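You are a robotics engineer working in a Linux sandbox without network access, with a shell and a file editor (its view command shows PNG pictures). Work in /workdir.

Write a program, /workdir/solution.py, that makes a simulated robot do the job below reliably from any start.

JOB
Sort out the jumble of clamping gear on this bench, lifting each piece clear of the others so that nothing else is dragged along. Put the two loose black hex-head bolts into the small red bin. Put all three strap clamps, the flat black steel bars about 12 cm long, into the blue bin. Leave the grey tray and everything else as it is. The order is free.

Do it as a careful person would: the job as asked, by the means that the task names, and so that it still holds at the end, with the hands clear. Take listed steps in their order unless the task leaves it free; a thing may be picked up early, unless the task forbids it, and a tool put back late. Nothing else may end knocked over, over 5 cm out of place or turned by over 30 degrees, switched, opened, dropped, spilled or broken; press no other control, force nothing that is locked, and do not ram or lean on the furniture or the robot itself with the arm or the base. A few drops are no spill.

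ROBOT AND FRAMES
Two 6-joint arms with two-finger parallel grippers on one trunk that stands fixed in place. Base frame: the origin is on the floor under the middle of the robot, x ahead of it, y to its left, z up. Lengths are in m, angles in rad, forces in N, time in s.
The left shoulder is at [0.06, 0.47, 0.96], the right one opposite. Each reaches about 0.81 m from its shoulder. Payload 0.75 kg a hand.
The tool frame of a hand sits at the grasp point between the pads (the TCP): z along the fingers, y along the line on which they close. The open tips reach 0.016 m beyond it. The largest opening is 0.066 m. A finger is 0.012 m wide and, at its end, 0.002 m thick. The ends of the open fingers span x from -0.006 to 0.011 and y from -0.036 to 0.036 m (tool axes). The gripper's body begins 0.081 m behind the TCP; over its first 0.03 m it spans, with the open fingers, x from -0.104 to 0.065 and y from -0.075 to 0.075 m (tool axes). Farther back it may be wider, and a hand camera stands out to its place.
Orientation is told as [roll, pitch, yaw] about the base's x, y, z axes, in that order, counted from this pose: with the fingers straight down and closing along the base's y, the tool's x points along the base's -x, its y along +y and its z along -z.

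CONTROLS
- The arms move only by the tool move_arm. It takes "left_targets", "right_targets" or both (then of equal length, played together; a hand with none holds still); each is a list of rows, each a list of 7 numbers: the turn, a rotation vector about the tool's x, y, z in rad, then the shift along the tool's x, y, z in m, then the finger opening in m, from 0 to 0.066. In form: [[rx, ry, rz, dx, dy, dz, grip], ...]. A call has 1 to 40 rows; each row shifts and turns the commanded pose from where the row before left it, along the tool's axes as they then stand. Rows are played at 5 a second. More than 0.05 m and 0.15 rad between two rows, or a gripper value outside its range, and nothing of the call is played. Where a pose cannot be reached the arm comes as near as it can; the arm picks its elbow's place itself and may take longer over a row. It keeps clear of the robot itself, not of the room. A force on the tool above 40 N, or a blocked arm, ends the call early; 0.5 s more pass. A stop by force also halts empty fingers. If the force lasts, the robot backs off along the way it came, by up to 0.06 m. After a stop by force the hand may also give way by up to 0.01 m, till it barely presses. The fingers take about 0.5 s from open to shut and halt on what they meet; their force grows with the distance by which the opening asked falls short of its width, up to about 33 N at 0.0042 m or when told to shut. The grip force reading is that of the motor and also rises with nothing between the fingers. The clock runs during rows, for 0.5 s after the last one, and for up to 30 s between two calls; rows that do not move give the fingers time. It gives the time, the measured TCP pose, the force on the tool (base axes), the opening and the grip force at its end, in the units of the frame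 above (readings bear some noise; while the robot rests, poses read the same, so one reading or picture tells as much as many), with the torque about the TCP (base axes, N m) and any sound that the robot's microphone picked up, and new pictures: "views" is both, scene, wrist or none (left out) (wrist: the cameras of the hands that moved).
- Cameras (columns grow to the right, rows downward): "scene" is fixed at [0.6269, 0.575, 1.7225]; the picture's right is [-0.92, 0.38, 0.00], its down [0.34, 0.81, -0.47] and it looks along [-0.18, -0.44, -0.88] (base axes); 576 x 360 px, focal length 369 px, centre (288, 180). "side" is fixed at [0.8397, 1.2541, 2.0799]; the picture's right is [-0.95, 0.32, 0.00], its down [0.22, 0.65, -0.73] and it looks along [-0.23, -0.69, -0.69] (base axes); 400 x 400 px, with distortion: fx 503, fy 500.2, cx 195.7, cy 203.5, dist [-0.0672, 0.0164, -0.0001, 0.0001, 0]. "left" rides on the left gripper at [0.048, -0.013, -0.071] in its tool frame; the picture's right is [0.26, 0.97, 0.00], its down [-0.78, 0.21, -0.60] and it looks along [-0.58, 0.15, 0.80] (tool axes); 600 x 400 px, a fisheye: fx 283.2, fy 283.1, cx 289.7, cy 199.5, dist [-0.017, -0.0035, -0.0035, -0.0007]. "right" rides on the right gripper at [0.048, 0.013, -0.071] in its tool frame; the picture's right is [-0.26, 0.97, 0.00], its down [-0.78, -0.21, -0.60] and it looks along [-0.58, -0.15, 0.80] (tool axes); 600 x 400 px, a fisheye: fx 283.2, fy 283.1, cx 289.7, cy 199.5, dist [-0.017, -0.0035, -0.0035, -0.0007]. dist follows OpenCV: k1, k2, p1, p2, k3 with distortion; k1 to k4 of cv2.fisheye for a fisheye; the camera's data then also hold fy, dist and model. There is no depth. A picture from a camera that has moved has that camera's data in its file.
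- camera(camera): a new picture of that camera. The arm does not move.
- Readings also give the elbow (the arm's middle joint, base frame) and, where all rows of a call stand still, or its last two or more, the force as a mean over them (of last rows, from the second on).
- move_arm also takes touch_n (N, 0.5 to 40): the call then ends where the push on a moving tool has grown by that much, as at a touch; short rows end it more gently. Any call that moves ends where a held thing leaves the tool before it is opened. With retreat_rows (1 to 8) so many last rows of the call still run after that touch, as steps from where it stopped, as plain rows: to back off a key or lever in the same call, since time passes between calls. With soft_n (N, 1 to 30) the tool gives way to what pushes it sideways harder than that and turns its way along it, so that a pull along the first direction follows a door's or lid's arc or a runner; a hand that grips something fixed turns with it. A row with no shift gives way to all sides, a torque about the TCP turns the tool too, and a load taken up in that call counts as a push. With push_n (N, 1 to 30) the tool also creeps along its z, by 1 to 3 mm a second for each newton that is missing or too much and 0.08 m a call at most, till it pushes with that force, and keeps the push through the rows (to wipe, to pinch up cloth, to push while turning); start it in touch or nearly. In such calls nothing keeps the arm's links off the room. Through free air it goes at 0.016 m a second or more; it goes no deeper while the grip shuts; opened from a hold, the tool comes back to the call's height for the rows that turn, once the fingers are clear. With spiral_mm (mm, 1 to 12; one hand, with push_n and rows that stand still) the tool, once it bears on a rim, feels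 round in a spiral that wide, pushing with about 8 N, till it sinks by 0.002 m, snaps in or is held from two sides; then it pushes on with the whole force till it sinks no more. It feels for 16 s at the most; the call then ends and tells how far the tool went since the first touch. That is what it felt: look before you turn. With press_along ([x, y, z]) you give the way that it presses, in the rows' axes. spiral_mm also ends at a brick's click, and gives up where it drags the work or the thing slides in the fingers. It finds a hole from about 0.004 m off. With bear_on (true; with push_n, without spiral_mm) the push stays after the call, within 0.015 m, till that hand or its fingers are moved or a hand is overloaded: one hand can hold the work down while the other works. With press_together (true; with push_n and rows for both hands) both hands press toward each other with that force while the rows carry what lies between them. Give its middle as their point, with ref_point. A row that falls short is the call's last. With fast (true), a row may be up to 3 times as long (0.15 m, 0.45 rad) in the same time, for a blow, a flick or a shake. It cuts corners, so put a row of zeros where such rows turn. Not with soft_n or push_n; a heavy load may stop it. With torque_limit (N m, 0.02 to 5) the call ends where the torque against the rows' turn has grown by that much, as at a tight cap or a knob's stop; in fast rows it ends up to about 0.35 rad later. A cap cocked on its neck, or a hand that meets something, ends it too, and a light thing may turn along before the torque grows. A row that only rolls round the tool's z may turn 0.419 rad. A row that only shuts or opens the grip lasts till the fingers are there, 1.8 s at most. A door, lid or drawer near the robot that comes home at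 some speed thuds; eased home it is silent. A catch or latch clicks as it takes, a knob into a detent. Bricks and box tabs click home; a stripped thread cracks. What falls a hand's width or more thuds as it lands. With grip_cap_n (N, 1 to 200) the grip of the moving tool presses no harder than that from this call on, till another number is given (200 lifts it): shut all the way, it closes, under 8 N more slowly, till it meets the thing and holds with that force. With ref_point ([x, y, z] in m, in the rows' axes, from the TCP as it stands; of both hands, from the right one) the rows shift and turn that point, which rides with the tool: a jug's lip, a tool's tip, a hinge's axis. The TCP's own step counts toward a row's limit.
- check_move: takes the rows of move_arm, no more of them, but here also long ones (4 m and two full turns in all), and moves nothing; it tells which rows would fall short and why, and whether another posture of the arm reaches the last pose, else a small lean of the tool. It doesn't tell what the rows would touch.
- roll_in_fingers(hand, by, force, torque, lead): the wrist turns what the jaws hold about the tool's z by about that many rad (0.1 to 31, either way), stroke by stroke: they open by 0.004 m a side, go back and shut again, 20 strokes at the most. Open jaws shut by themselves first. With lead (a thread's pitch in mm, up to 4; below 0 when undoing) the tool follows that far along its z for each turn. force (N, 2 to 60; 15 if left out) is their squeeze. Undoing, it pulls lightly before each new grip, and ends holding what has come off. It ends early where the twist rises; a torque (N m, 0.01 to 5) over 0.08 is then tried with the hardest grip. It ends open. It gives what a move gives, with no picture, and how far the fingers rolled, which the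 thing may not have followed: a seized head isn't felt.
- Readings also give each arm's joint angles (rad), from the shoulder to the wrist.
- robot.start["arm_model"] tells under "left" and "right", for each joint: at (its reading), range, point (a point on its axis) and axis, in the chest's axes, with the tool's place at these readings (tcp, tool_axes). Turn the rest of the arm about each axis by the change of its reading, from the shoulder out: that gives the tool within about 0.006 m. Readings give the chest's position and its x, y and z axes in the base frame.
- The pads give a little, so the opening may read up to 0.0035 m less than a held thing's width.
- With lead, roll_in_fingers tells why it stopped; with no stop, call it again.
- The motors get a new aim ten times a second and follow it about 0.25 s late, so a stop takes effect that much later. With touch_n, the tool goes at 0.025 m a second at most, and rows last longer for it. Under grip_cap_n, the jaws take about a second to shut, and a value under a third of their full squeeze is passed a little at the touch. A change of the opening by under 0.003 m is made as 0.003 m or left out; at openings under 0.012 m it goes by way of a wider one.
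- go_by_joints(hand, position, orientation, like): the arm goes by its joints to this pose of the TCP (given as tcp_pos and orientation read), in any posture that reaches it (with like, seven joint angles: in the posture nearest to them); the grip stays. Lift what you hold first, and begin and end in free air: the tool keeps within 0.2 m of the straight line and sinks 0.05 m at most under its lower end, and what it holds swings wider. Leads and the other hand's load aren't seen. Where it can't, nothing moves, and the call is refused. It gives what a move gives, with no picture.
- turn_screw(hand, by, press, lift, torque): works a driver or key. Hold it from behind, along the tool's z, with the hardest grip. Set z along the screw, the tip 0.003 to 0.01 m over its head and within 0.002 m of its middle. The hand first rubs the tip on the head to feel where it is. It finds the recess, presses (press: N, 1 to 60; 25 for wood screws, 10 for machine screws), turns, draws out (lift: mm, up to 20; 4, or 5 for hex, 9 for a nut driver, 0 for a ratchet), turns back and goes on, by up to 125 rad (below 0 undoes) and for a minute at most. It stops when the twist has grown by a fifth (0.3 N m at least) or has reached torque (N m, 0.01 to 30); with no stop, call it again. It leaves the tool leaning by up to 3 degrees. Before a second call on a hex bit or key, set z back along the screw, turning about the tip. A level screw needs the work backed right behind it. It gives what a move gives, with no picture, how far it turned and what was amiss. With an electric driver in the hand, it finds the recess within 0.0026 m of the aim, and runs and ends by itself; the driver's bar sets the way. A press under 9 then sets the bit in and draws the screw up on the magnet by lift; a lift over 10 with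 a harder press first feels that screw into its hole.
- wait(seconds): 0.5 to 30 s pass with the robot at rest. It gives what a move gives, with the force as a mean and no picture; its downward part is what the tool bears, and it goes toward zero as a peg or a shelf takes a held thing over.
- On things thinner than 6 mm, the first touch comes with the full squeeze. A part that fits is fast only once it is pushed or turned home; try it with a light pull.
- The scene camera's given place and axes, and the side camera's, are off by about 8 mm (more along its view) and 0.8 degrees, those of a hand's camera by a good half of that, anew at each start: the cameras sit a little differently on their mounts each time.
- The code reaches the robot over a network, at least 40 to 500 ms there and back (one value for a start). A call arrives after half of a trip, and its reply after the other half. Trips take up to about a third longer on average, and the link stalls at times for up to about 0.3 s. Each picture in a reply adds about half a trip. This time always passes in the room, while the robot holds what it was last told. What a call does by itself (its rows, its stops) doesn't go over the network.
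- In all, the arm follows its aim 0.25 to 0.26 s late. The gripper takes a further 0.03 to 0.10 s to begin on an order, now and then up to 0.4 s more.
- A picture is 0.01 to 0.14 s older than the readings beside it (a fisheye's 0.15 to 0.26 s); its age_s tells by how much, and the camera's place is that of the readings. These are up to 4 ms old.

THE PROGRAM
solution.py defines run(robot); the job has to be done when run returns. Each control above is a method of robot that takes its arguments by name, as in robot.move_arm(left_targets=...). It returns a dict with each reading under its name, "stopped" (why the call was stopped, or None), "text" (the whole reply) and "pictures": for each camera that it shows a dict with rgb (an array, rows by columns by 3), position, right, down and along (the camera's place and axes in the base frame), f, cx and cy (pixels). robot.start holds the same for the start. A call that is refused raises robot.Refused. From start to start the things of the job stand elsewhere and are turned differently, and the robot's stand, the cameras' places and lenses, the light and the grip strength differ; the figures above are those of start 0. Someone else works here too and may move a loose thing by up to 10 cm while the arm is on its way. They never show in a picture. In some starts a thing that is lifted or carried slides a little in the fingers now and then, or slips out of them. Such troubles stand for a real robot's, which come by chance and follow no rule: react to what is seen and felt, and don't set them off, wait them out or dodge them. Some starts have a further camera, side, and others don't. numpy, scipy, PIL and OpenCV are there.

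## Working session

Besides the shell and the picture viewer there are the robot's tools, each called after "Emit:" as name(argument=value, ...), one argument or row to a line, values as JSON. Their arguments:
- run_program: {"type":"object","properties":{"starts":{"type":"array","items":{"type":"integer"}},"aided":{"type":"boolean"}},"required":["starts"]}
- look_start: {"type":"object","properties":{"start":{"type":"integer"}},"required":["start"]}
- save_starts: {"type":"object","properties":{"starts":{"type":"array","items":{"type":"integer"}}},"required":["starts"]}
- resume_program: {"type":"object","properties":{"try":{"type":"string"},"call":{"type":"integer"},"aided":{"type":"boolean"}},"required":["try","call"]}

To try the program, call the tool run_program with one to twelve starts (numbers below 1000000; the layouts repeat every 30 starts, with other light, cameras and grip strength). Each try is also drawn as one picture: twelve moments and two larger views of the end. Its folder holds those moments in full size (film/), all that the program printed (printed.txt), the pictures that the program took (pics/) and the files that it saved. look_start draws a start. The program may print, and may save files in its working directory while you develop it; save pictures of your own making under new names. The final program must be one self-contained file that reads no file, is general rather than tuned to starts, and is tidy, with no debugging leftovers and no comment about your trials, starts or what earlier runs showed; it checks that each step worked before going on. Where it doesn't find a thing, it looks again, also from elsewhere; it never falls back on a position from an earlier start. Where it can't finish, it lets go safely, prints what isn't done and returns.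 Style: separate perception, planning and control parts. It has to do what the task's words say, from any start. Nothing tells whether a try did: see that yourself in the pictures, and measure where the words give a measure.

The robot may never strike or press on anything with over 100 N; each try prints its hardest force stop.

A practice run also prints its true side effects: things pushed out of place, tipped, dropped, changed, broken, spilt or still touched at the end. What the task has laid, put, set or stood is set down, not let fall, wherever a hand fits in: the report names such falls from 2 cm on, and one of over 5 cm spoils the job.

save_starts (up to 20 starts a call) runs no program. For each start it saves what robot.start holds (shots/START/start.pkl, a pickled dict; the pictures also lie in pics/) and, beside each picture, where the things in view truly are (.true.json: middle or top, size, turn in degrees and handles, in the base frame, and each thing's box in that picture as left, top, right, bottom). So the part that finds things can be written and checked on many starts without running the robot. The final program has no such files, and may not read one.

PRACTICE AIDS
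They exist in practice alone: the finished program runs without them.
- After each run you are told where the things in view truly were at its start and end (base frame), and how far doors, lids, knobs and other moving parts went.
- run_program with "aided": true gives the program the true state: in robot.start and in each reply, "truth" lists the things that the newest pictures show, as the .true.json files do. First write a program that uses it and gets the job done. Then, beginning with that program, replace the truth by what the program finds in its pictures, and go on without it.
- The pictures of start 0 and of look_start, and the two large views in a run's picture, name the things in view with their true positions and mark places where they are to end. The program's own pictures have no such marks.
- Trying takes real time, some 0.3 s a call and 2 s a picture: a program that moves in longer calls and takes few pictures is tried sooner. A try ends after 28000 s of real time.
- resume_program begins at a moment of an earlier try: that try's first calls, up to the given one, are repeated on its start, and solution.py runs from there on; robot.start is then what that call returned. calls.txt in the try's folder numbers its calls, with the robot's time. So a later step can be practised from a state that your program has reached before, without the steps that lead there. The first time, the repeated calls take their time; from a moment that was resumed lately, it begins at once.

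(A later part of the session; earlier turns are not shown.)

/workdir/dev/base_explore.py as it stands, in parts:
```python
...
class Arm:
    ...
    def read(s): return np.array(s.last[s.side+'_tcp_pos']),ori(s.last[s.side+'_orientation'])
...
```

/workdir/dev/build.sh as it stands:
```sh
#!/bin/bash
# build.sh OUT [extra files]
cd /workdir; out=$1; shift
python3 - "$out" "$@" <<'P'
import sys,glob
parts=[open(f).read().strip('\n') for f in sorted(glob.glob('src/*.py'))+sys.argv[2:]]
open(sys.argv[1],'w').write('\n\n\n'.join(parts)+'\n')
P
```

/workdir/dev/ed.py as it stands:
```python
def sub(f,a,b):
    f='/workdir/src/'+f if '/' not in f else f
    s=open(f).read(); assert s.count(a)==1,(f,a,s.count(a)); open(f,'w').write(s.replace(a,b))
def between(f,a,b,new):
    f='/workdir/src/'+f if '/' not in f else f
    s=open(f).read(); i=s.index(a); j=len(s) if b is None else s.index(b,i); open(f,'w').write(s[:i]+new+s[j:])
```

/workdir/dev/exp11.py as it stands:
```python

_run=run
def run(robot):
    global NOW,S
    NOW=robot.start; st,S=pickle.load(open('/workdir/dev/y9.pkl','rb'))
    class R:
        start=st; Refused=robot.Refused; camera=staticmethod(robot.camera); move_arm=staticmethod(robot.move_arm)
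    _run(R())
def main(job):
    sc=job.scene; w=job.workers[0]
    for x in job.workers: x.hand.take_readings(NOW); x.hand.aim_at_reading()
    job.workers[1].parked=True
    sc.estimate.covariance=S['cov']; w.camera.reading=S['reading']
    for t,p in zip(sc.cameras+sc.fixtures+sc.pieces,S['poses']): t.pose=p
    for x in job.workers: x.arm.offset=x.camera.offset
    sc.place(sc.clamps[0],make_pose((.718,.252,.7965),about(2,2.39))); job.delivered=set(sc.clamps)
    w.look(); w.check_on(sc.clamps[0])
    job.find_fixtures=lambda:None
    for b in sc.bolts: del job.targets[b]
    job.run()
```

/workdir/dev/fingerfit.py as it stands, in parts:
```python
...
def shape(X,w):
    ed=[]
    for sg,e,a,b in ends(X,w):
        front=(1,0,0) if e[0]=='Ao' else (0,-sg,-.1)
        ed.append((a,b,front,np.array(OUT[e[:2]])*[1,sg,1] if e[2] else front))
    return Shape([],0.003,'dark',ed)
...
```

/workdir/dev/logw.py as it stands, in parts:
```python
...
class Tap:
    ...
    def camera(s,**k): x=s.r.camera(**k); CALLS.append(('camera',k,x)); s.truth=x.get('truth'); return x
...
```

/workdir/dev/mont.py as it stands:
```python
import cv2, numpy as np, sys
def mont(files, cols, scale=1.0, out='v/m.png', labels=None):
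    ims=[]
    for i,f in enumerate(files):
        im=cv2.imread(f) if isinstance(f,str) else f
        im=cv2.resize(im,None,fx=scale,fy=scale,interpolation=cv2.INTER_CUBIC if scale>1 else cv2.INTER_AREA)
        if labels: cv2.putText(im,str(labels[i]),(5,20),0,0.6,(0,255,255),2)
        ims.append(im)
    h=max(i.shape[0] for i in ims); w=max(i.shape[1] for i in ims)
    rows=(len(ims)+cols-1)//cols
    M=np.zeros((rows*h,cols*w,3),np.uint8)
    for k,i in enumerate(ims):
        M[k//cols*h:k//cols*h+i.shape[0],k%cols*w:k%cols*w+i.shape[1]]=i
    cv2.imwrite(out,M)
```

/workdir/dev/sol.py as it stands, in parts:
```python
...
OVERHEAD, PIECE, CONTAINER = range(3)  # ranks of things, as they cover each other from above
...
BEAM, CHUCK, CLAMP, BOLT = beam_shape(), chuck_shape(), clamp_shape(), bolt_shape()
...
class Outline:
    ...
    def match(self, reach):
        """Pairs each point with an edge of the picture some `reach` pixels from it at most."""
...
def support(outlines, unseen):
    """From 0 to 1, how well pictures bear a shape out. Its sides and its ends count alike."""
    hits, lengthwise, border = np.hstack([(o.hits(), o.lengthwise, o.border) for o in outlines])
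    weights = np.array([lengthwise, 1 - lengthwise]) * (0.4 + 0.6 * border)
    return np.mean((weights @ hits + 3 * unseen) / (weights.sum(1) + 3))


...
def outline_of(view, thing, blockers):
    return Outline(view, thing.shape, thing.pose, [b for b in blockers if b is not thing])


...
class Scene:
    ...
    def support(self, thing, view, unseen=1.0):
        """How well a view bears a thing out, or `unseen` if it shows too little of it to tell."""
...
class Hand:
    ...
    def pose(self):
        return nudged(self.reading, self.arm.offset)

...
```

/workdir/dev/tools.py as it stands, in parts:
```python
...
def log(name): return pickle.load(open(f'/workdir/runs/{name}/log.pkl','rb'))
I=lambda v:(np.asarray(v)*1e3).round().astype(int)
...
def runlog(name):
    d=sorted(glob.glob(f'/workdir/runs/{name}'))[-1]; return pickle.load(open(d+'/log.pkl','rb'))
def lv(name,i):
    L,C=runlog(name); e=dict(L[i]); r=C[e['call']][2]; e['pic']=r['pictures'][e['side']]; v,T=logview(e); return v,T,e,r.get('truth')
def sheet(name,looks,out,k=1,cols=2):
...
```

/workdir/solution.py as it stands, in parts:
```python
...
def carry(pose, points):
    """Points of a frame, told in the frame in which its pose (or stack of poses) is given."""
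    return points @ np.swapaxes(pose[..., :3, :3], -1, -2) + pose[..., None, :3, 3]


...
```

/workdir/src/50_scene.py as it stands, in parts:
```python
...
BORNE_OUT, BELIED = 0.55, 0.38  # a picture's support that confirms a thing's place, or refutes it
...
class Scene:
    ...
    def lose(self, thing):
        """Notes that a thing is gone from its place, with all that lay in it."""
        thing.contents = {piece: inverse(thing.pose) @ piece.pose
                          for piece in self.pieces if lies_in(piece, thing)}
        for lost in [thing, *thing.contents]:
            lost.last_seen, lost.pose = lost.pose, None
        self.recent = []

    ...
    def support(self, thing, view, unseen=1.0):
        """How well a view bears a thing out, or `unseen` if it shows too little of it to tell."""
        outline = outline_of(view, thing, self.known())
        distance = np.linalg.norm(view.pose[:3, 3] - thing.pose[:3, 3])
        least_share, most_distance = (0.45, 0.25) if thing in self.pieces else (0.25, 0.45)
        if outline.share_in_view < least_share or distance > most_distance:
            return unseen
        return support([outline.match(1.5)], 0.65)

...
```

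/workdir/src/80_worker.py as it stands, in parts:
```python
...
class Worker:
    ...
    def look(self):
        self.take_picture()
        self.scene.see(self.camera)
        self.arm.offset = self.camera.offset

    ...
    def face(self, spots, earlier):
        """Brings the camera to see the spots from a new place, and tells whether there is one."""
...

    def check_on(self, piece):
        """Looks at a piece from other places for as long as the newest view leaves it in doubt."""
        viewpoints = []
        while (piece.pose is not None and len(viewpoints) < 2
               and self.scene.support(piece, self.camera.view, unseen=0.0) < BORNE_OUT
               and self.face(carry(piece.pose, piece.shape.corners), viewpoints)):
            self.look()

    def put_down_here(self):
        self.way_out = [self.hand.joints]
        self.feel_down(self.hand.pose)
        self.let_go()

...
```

View /workdir/v/x.png

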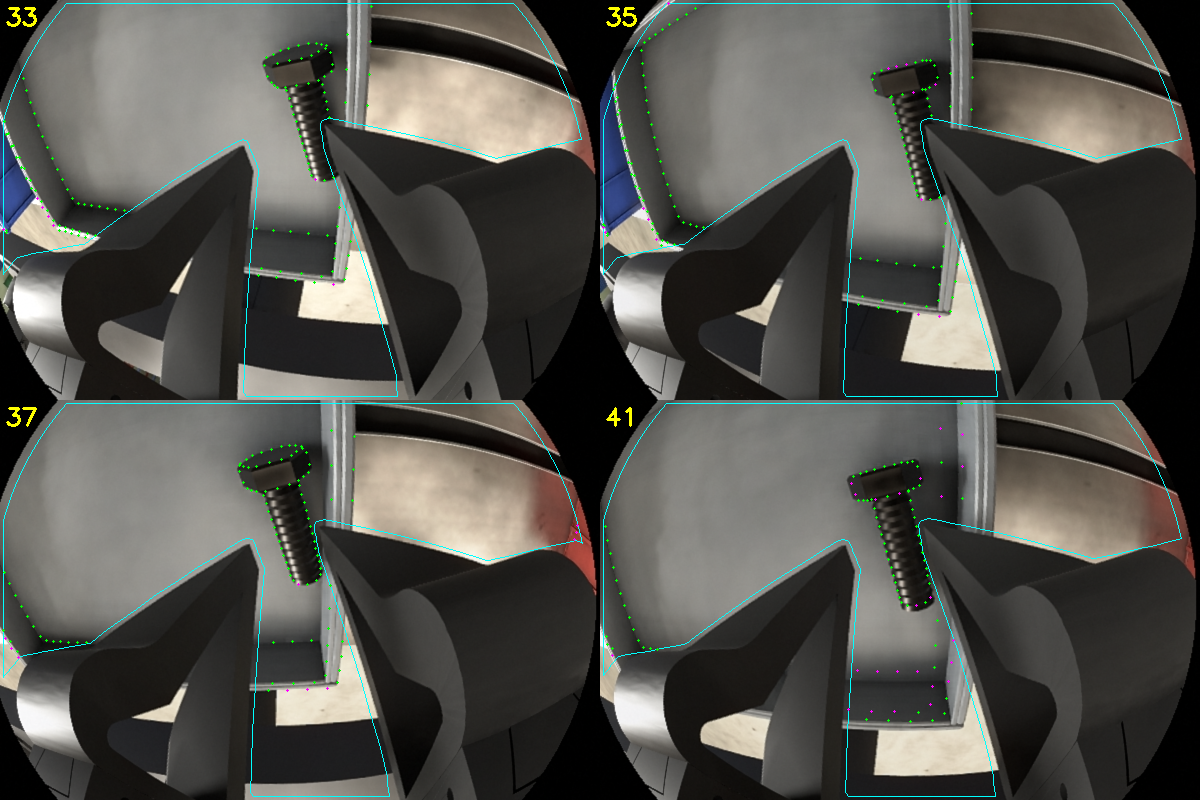

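```bash
cd /workdir && export OMP_NUM_THREADS=1 && echo $PYTHONPATH && PYTHONPATH=dev:$PYTHONPATH python3 -c "
from tools import *
sheet('040_start228',[0,1,2],'x040.png')
for i in range(3):
    v,T,e,tr=lv('040_start228',i)
    for t in T:
        o=outline_of(v,t,T)
        print(i,t.name,I(t.pose[:3,3]),round(o.share_in_view,2),round(np.linalg.norm(v.pose[:3,3]-t.pose[:3,3]),3), round(support([o.match(1.5)],.65),2) if len(o.points) else None)
print([ (t['name'],t['centre'],t.get('yaw')) for t in tr])
"
```

```text
0 tapping arm [ 590 -183  776] 0.16 0.5 0.65
0 tray [502 -50 776] 0.0 0.403 None
0 blue bin [700 238 776] 0.43 0.18 0.73
0 red bin [ 504 -361  776] 0.05 0.683 0.72
0 strap clamp [718 252 796] 0.23 0.164 0.19
0 strap clamp [669 189 796] 0.09 0.176 0.68
0 strap clamp [694 219 797] 0.17 0.166 0.66
0 bolt [ 475 -120  790] 0.0 0.468 None
0 bolt [ 533 -115  790] 0.0 0.444 None
1 tapping arm [ 590 -183  776] 0.26 0.583 0.73
1 tray [501 -51 776] 0.21 0.467 0.82
1 blue bin [700 238 776] 0.69 0.268 0.77
1 red bin [ 504 -361  776] 0.0 0.756 None
1 strap clamp [719 253 797] 0.68 0.256 0.43
1 strap clamp [668 188 796] 0.68 0.269 0.63
1 strap clamp [694 219 797] 0.65 0.261 0.48
1 bolt [ 475 -121  790] 0.0 0.53 None
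1 bolt [ 533 -115  790] 0.0 0.516 None
2 tapping arm [ 590 -183  776] 0.04 0.416 0.67
2 tray [501 -51 776] 0.0 0.319 None
2 blue bin [700 238 776] 0.6 0.257 0.82
2 red bin [ 504 -361  776] 0.0 0.58 None
2 strap clamp [719 254 796] 0.8 0.255 0.25
2 strap clamp [668 189 796] 0.57 0.216 0.64
2 strap clamp [694 219 797] 0.85 0.233 0.7
2 bolt [ 475 -121  790] 0.0 0.37 None
2 bolt [ 532 -115  790] 0.0 0.354 None
[('long hex bolt', [0.475, -0.135, 0.791], -120.0), ('reject bin', [0.506, -0.372, 0.806], 137.0), ('long hex bolt', [0.538, -0.13, 0.791], -70.0), ('strap clamp', [0.744, 0.226, 0.835], 137.0), ('parts bin', [0.704, 0.229, 0.812], 138.0), ('strap clamp', [0.671, 0.182, 0.799], -51.0), ('strap clamp', [0.697, 0.212, 0.799], -41.0), ('empty tap holder', [0.495, 0.34, 0.813], 180.0), ('first bench front tapping arm housing', [0.757, 0.095, 1.095], None), ('setting block', [0.725, -0.39, 0.802], -132.0), ('shop rag', [0.717, -0.051, 0.787], None), ('first bench front tapping arm power switch', [0.833, 0.23, 1.19], None), ('shop rag', [0.717, -0.259, 0.789], None), ('report tray', [0.505, -0.06, 0.793], -90.0), ('first bench left drawer', [0.55, 0.166, 0.602], None), ('first bench right drawer', [0.55, -0.266, 0.602], None)]
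```

View /workdir/v/x040.png

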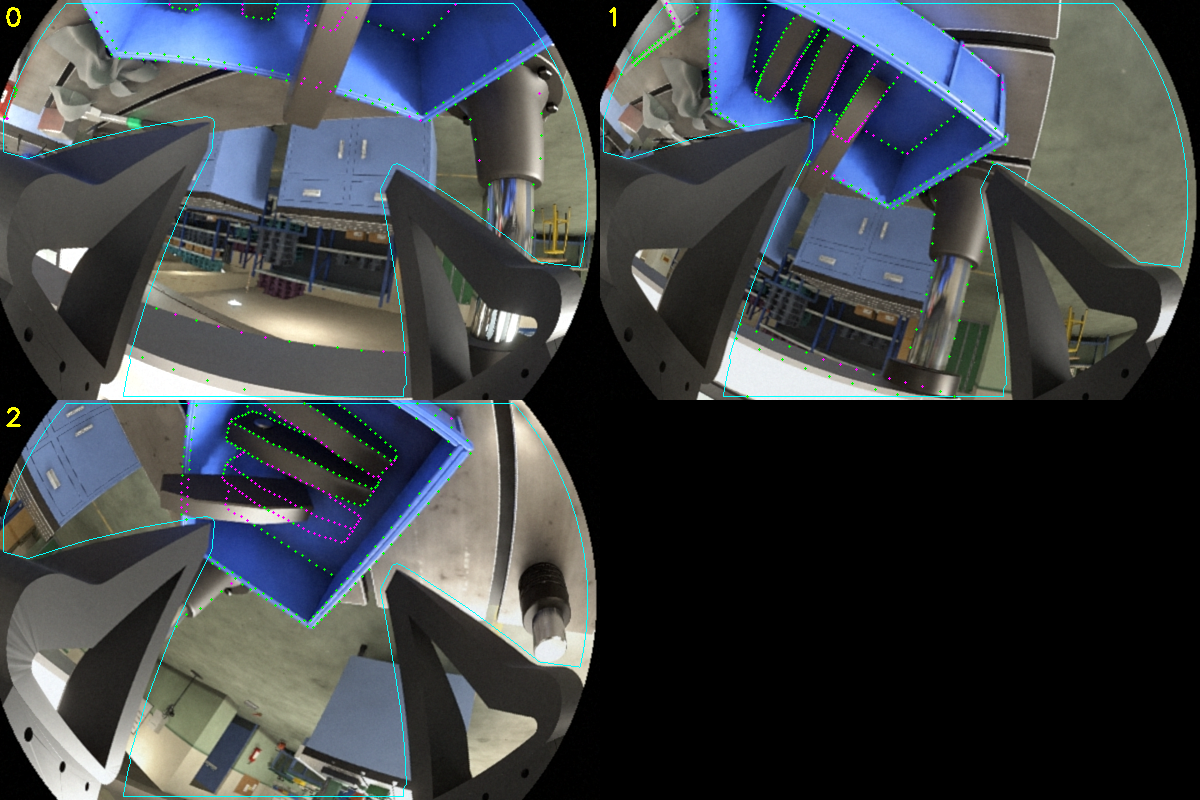

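```bash
cd /workdir && export OMP_NUM_THREADS=1 && ls runs/*/log.pkl | wc -l && ls runs/*/log.pkl | tail -40 | tr '\n' ' ' && cat > dev/z1.py <<'E'
from tools import *
import os
rows=[]
for f in sorted(glob.glob('/workdir/runs/0[23]*/log.pkl'))[-24:]:
    name=f.split('/')[-2]; L,C=runlog(name)
    for i,e in enumerate(L):
        eye=(e['pose']@e['mount'])[:3,3]
        if not any(n in('strap clamp','bolt') and .22<np.linalg.norm(eye-p[:3,3])<.33 for n,p in e['things']): continue
        try: v,T,e,tr=lv(name,i)
        except Exception as x: continue
        for t in T:
            if t.shape.rank!=PIECE: continue
            d=np.linalg.norm(eye-t.pose[:3,3]); o=outline_of(v,t,T)
            if .15<d<.33 and o.share_in_view>=.45: rows.append((d,support([o.match(1.5)],.65),t.shape is CLAMP))
R=np.array(rows)
for c in (1,0):
  for a,b in ((.15,.22),(.22,.25),(.25,.28),(.28,.33)):
    s=R[(R[:,0]>a)&(R[:,0]<=b)&(R[:,2]==c),1]; print(c,a,b,len(s),(s<.55).mean().round(3),(s<.38).mean().round(3))
E
PYTHONPATH=dev:$PYTHONPATH python3 dev/z1.py
```

```text
68
runs/017_start48/log.pkl runs/017_start5/log.pkl runs/017_start8/log.pkl runs/018_start18/log.pkl runs/018_start38/log.pkl runs/018_start4/log.pkl runs/018_start8/log.pkl runs/020_start104/log.pkl runs/020_start109/log.pkl runs/020_start91/log.pkl runs/020_start96/log.pkl runs/020_start97/log.pkl runs/020_start99/log.pkl runs/021_start106/log.pkl runs/021_start110/log.pkl runs/021_start111/log.pkl runs/021_start113/log.pkl runs/021_start129/log.pkl runs/021_start95/log.pkl runs/026_start114/log.pkl runs/026_start115/log.pkl runs/026_start116/log.pkl runs/026_start117/log.pkl runs/026_start125/log.pkl runs/026_start159/log.pkl runs/027_start11/log.pkl runs/027_start14/log.pkl runs/027_start20/log.pkl runs/027_start27/log.pkl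 runs/028_start11/log.pkl runs/028_start14/log.pkl runs/028_start20/log.pkl runs/031_start208/log.pkl runs/031_start209/log.pkl runs/032_start208/log.pkl runs/032_start209/log.pkl runs/032_start95/log.pkl runs/035_start223/log.pkl runs/037_start228/log.pkl runs/040_start228/log.pkl 1 0.15 0.22 159 0.069 0.0
1 0.22 0.25 50 0.06 0.0
1 0.25 0.28 41 0.171 0.024
1 0.28 0.33 63 0.095 0.0
0 0.15 0.22 106 0.019 0.0
0 0.22 0.25 84 0.0 0.0
0 0.25 0.28 43 0.0 0.0
0 0.28 0.33 24 0.0 0.0
```

```bash
cd /workdir && export OMP_NUM_THREADS=1 && PYTHONPATH=dev:$PYTHONPATH python3 - <<'E'
from ed import *
sub('src/50_scene.py','(0.45, 0.25) if thing','(0.45, 0.28) if thing')
between('src/80_worker.py','    def check_on','    def put_down_here','''    def check_on(self, piece):
        """Makes sure that a piece lies as it was set down. If no view shows that, it is missing."""
        scene, viewpoints = self.scene, []
        while piece.pose is not None and scene.support(piece, self.camera.view, 0.0) < BORNE_OUT:
            corners = carry(piece.pose, piece.shape.corners)
            if len(viewpoints) < 2 and self.face(corners, viewpoints):
                self.look()
            else:
                scene.lose(piece)

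''')
E
grep -n "def check_on" -A14 src/80_worker.py; dev/build.sh solution.py dev/logw.py dev/exp11.py
```

```text
160:    def check_on(self, piece):
161-        """Makes sure that a piece lies as it was set down. If no view shows that, it is missing."""
162-        scene, viewpoints = self.scene, []
163-        while piece.pose is not None and scene.support(piece, self.camera.view, 0.0) < BORNE_OUT:
164-            corners = carry(piece.pose, piece.shape.corners)
165-            if len(viewpoints) < 2 and self.face(corners, viewpoints):
166-                self.look()
167-            else:
168-                scene.lose(piece)
169-
170-    def put_down_here(self):
171-        self.way_out = [self.hand.joints]
172-        self.feel_down(self.hand.pose)
173-        self.let_go()
174-
```

Emit:
resume_program(
  try="036_start228",
  call=96,
  aided=true,
)

```text
start 228: the program ran to its end; ended at 374 s after 42 calls; force stops 2, the hardest at 40 N; side effects: strap clamp was let fall 2 cm into its place; picture: runs/041_start228/film.png
truly, at the start (base frame, m): long hex bolt middle [0.475, -0.135, 0.791], turned -120.0 degrees; reject bin middle [0.506, -0.372, 0.806], turned 137.0 degrees; long hex bolt middle [0.538, -0.13, 0.791], turned -70.0 degrees; strap clamp middle [0.524, 0.047, 0.799], turned 180.0 degrees; parts bin middle [0.704, 0.229, 0.812], turned 138.0 degrees; strap clamp middle [0.475, -0.026, 0.799], turned -90.0 degrees; strap clamp middle [0.538, -0.026, 0.799], turned -90.0 degrees; empty tap holder middle [0.09, 0.099, 1.273], turned -180.0 degrees; first bench front tapping arm lower bar middle [0.393, -0.05, 1.335], turned to -0.0 degrees (shut 9.0, open -56.0); first bench front tapping arm chuck middle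 [0.09, 0.099, 1.31], turned to -0.0 degrees (shut 0.0, open 360.0); first bench front tapping arm gas spring rod middle [0.554, -0.066, 1.283], turned to -0.0 degrees (shut -80.0, open 80.0); first bench front tapping arm elbow middle [0.609, -0.155, 1.24], turned to -0.0 degrees (shut -64.0, open 236.0); first bench front tapping arm gas spring middle [0.463, -0.021, 1.385], slid to -0.0 (shut -0.12, open 0.12); first bench front tapping arm upper bar middle [0.397, -0.051, 1.431], turned to -0.0 degrees (shut -61.0, open 14.0); report tray middle [0.505, -0.06, 0.793], turned -90.0 degrees; empty tap holder middle [0.495, 0.34, 0.813], turned 180.0 degrees
truly, at the end (base frame, m): long hex bolt middle [0.475, -0.135, 0.791], turned -120.0 degrees; reject bin middle [0.506, -0.372, 0.806], turned 137.0 degrees; long hex bolt middle [0.538, -0.13, 0.791], turned -70.0 degrees; strap clamp middle [0.732, 0.242, 0.799], turned 133.0 degrees; parts bin middle [0.704, 0.229, 0.812], turned 138.0 degrees; strap clamp middle [0.671, 0.182, 0.799], turned -51.0 degrees; strap clamp middle [0.697, 0.212, 0.799], turned -41.0 degrees; empty tap holder middle [0.495, 0.34, 0.813], turned 180.0 degrees; setting block middle [0.725, -0.39, 0.802], turned -132.0 degrees; shop rag middle [0.717, -0.259, 0.789], its own corners [[0.756, -0.19, 0.787], [0.67, -0.242, 0.777], [0.745, -0.33, 0.777], [0.661, -0.247, 0.777]], 40% lying open; first bench right drawer middle [0.55, -0.266, 0.602], slid to 0.0 (shut 0.0, open 0.38); first bench rear tapping arm housing middle [0.72, -0.62, 1.095], turned to 0.0 degrees (shut -110.0, open 110.0); report tray middle [0.505, -0.06, 0.793], turned -90.0 degrees; first bench left drawer middle [0.55, 0.166, 0.602], slid to 0.0 (shut 0.0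, open 0.38); first bench front tapping arm elbow middle [0.609, -0.155, 1.24], turned to -0.0 degrees (shut -64.0, open 236.0); adjustable wrench middle [0.837, -0.227, 0.784], turned -140.0 degrees
truly, parts that move: first bench front tapping arm lower bar turns from 9 (shut) to -56 (open) degrees: -0 at the start, -0 to -0 on the way, -0 at the end; first bench front tapping arm chuck turns from 0 (shut) to 360 (open) degrees: -0 at the start, -0 to -0 on the way, -0 at the end; first bench front tapping arm gas spring rod turns from -80 (shut) to 80 (open) degrees: -0 at the start, -0 to -0 on the way, -0 at the end; first bench front tapping arm elbow turns from -64 (shut) to 236 (open) degrees: -0 at the start, -0 to -0 on the way, -0 at the end; first bench front tapping arm gas spring slides from -120 (shut) to 120 (open) mm: -0 at the start, -0 to -0 on the way, -0 at the end; first bench front tapping arm upper bar turns from -61 (shut) to 14 (open) degrees: -0 at the start, -0 to -0 on the way, -0 at the end; first bench front tapping arm housing turns from -110 (shut) to 110 (open) degrees: 0 at the start, 0 to 0 on the way, 0 at the end; first bench front tapping arm power switch turns from 0 (shut) to 90 (open) degrees: 0 at the start, 0 to 0 on the way, 0 at the end
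Setback: the strap clamp is not where it was seen before
```

```bash
cd /workdir && dev/build.sh solution.py && dev/build.sh dev/sol.py && md5sum solution.py && cat runs/041_start228/out.txt | cut -c1-170
```

```text
e71ec0ad8f33b8e4b951f1573ef1ebdf  solution.py
PLACE s0 [718 252 796] 136
  look 0 c1 [721 243 928] [ -7   5  -1  14 -14   2] blue:0.73 2.6s
FACE [715 255 801]
    l c2 t248 q [-121  853  888] e [  6 -29  14 -12 -15  10] mm [ 1  2 14] F 29 w 0.0658
      cand 1 0.44 [727 249 797] 137; 0.40 [732 246 797] 136; 0.39 [718 256 797] 137; 0.36 [726 250 797] -41
LOSE s0
      cand 1 0.47 [692 222 797] 139; 0.46 [683 230 796] 137; 0.43 [701 214 796] 139; 0.43 [695 218 796] -44
  look 1 c3 [645 339 938] [-6  6  0 21 -6  9] blue:0.79 s1:0.62 s2:0.52 2.8s
FACE [699 235 776]
    l c4 t251 q [-154  851  999] e [  5 -13   4 -12  -4  14] mm [1 1 7] F 9 w 0.0658
  look 2 c5 [631 320 906] [-6  7 -1 21 -6  5] blue:0.80 s2:0.63 1.4s
FACE [699 235 776]
    l c6 t256 q [-539  837 1005] e [ -1 -12  -8  30   4 -17] mm [ 4  2 12] F 25 w 0.0658
  look 3 c7 [598 221 914] [ -4   4   3   4 -22  -7] blue:0.82 s1:0.63 s2:0.72 2.5s
      cand 3 0.29 [723 251 796] 139; 0.27 [715 258 797] 139; 0.24 [724 253 797] -35; 0.23 [719 255 797] 145
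FACE [699 235 776]
    l c8 t260 q [-374  552 1370] e [ -9  -5  -2  20  -3 -22] mm [ 0 -2  4] F 21 w 0.0658
  look 4 c9 [556 281 943] [ -4   5   2  11 -18  -5] blue:0.71 s1:0.62 1.5s
      cand 4 0.28 [727 252 803] 143; 0.23 [719 257 803] -37
      cand 4 0.31 [716 255 815] 139 z[-0.28  0.03  0.96]; 0.30 [726 247 811] 139 z[-0.31  0.03  0.95]; 0.29 [721 250 817] 142 z[-0.28  0.03  0.96]
      cand 4 0.31 [708 264 819] 144 z[ 0.27 -0.08  0.96]; 0.30 [726 251 816] 144 z[ 0.24 -0.07  0.97]; 0.25 [718 253 818] 140 z[0.21 0.04 0.98]
      cand 4 0.41 [730 243 824] 139 z[-0.54 -0.01  0.84]; 0.40 [725 247 824] 138 z[-0.5  -0.    0.87]
      cand 4 0.60 [740 234 834] -38 z[0.54 0.01 0.84]; 0.46 [736 237 829] -41 z[0.63 0.01 0.78]; 0.37 [729 243 826] -40 z[ 0.56 -0.01  0.83]
PLACE s0 [740 234 834] -38 z[0.54 0.01 0.84]
TAKE s0 [740 234 834] -38 z[0.54 0.01 0.84] cost 1.5 [44 21  0] lean [ 0.78 -0.01]
    l c11 t283 q [-242 1141  667] e [  2  -9 -18   2  10  -7] mm [ 3  0 13] F 11 w 0.0658
      cand 1 0.38 [709 249 789] -44 z[0. 1. 0.]; 0.37 [704 253 789] -43 z[ 0.  1. -0.]; 0.35 [702 254 789] -36 z[ 0. -1.  0.]; 0.30 [719 250 796] 132
LOSE s0
  look 5 c12 [730 241 894] [ -7   5   0  18 -20  11] tray:0.65 blue:0.74 s1:0.65 s2:0.67 2.8s
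SETBACK the strap clamp is not where it was seen before
FACE [699 235 776]
    l c14 t294 q [-535  849  999] e [-4 -9  3 12  1 -5] mm [0 0 5] F 22 w 0.0658
  look 6 c15 [595 220 907] [ -5   4   3   6 -22  -7] blue:0.77 s1:0.60 s2:0.70 1.9s
FACE [699 235 776]
    l c16 t298 q [-154  875  987] e [  6   6  -3 -23   1  17] mm [ 1  0 -1] F 9 w 0.0658
  look 7 c17 [630 320 894] [-5  7  0 21 -7  3] blue:0.80 1.9s
      cand 2 0.25 [707 265 797] 145; 0.24 [727 252 797] 145; 0.22 [702 269 796] -34; 0.22 [733 249 797] 143
FACE [699 235 776]
    l c18 t303 q [-369  554 1378] e [ -5   2   3  10  -6 -15] mm [ 0 -1 -2] F 22 w 0.0658
  look 8 c19 [557 279 941] [ -4   5   1  13 -17  -5] blue:0.69 s1:0.57 1.5s
      cand 3 0.27 [729 252 802] 149; 0.23 [721 254 805] 145; 0.22 [707 264 806] 145; 0.21 [725 252 807] -27
      cand 3 0.29 [724 252 815] 142 z[-0.29 -0.06  0.96]; 0.29 [729 247 815] 145 z[-0.24 -0.12  0.96]
      cand 3 0.27 [730 252 803] 149 z[ 0.12 -0.12  0.98]
      cand 3 0.59 [740 234 832] 135 z[-0.56 -0.04  0.83]; 0.43 [728 244 824] 141 z[-0.51 -0.    0.86]
PLACE s0 [740 234 832] 135 z[-0.56 -0.04  0.83]
TAKE s0 [740 234 832] 135 z[-0.56 -0.04  0.83] cost 2.1 [44 21  0] lean [ 0.8  -0.04]
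    l c20 t324 q [-221 1161  645] e [  1   3 -25  -1  10  -3] mm [ 3 -1  8] F 12 w 0.0658
  look 9 c21 [731 241 893] [ -7   5  -1  19 -15  10] tray:0.62 blue:0.89 s0:0.58 s1:0.66 s2:0.65 2.1s
    l c22 t327 q [-217 1143  599] e [ 0  3  8 -9 -3 10] mm [-1  0 -5] F 10 w 0.0438
  look 10 c23 [730 242 915] [ -7   5  -1  17 -16  13] tray:0.69 blue:0.89 s0:0.55 s2:0.66 1.5s
    l c24 t330 q [-214 1262  631] e [  2  13 -16  -3   9  -2] mm [ 1  0 -3] F 9 w 0.0438
LOSE s0
    l c26 t334 q [-216 1274  388] e [ 2 13  0 -7 -4 16] mm [ 0  1 -8] F 23 w 0.0198
DELIVER blue bin
  look 11 c27 [724 244 879] [ -6   6  -1  21 -16  13] tray:0.66 blue:0.86 1.5s
      carry 6.8 to [718 250 810] 137 z[-0.2  -0.08  0.98]
    l c28 t343 q [-155 1272  509] e [ 1 -3  1 -1  3  6] mm [0 1 2] F 4 w 0.0198
  look 12 c29 [652 198 916] [-9  5 -5 30  0 13] blue:0.82 2.4s
      carry 6.8 to [718 250 813] 137 z[-0.24 -0.1   0.97]
    l c30 t348 q [-136 1279  404] e [  2   7 -23   0  10  -4] mm [2 1 4] F 28 w 0.0198
    l c32 t352 q [-263 1313  396] e [  4  15 -28  -8  17  -3] mm [2 1 0] F 4 w 0.0198
    l c34 t354 q [-264 1318  373] e [  3   5 -33   8  32  -7] mm [1 2 7] F 15 w 0.0198
    l c35 t355 q [-264 1318  350] e [  0   0 -23   2  27   1] mm [0 0 7] F 23 w 0.0198
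PLACE s0 [724 251 796] 137
    l c37 t360 q [-173 1266  419] e [  1  -6  -8  11  13 -13] mm [-1  1  5] F 29 w 0.0308
  look 13 c39 [657 195 924] [-8  5 -5 31 -1 17] tray:0.71 blue:0.85 1.5s
FACE [720 254 801]
    l c40 t368 q [-507  908  794] e [ 0 -5 -3  1  2  2] mm [0 0 4] F 18 w 0.0658
      cand 1 0.70 [725 250 796] -47; 0.65 [725 250 796] -50; 0.60 [732 257 788] -47 z[ 0. -1. -0.]; 0.55 [734 251 789] 127 z[0. 1. 0.]
LOSE s0
PLACE s0 [725 250 796] -47
  look 14 c41 [622 223 935] [ -4   4   2  10 -28  -3] blue:0.87 s0:0.74 s1:0.69 s2:0.69 3.0s
    l c42 t374 q [-148  410 1502] e [  2 -10   2 -10   4   4] mm [-1 -1  3] F 18 w 0.0658
END 251s real 42s cpu
```

```bash
cd /workdir && cp solution.py dev/safe_042.py && rm -rf dev/src_042 && cp -r src dev/src_042 && awk 'length>100' solution.py | wc -l && wc -l solution.py && python3 -c "import ast;ast.parse(open('solution.py').read())" && grep -n "open(\|pickle\|truth" solution.py; cat dev/inbin.py
```

```text
0
2411 solution.py
import numpy as np,sys
# line: start  red x y yaw  b b  blue x y yaw  c c c
for l in sys.stdin:
    v=list(map(float,l.split())); out=[]
    for (x,y,a),pts,half in ((v[1:4],v[4:8],(.051,.066)),(v[8:11],v[11:17],(.0785,.106))):
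        a=np.radians(a); R=np.array([[np.cos(a),-np.sin(a)],[np.sin(a),np.cos(a)]])
        out.append(((half-np.abs((np.reshape(pts,(-1,2))-(x,y))@R)).min(1)*1e3).round().astype(int).tolist())
    print(int(v[0]),'mm inside the nearest wall: bolts',out[0],'clamps',out[1])
```

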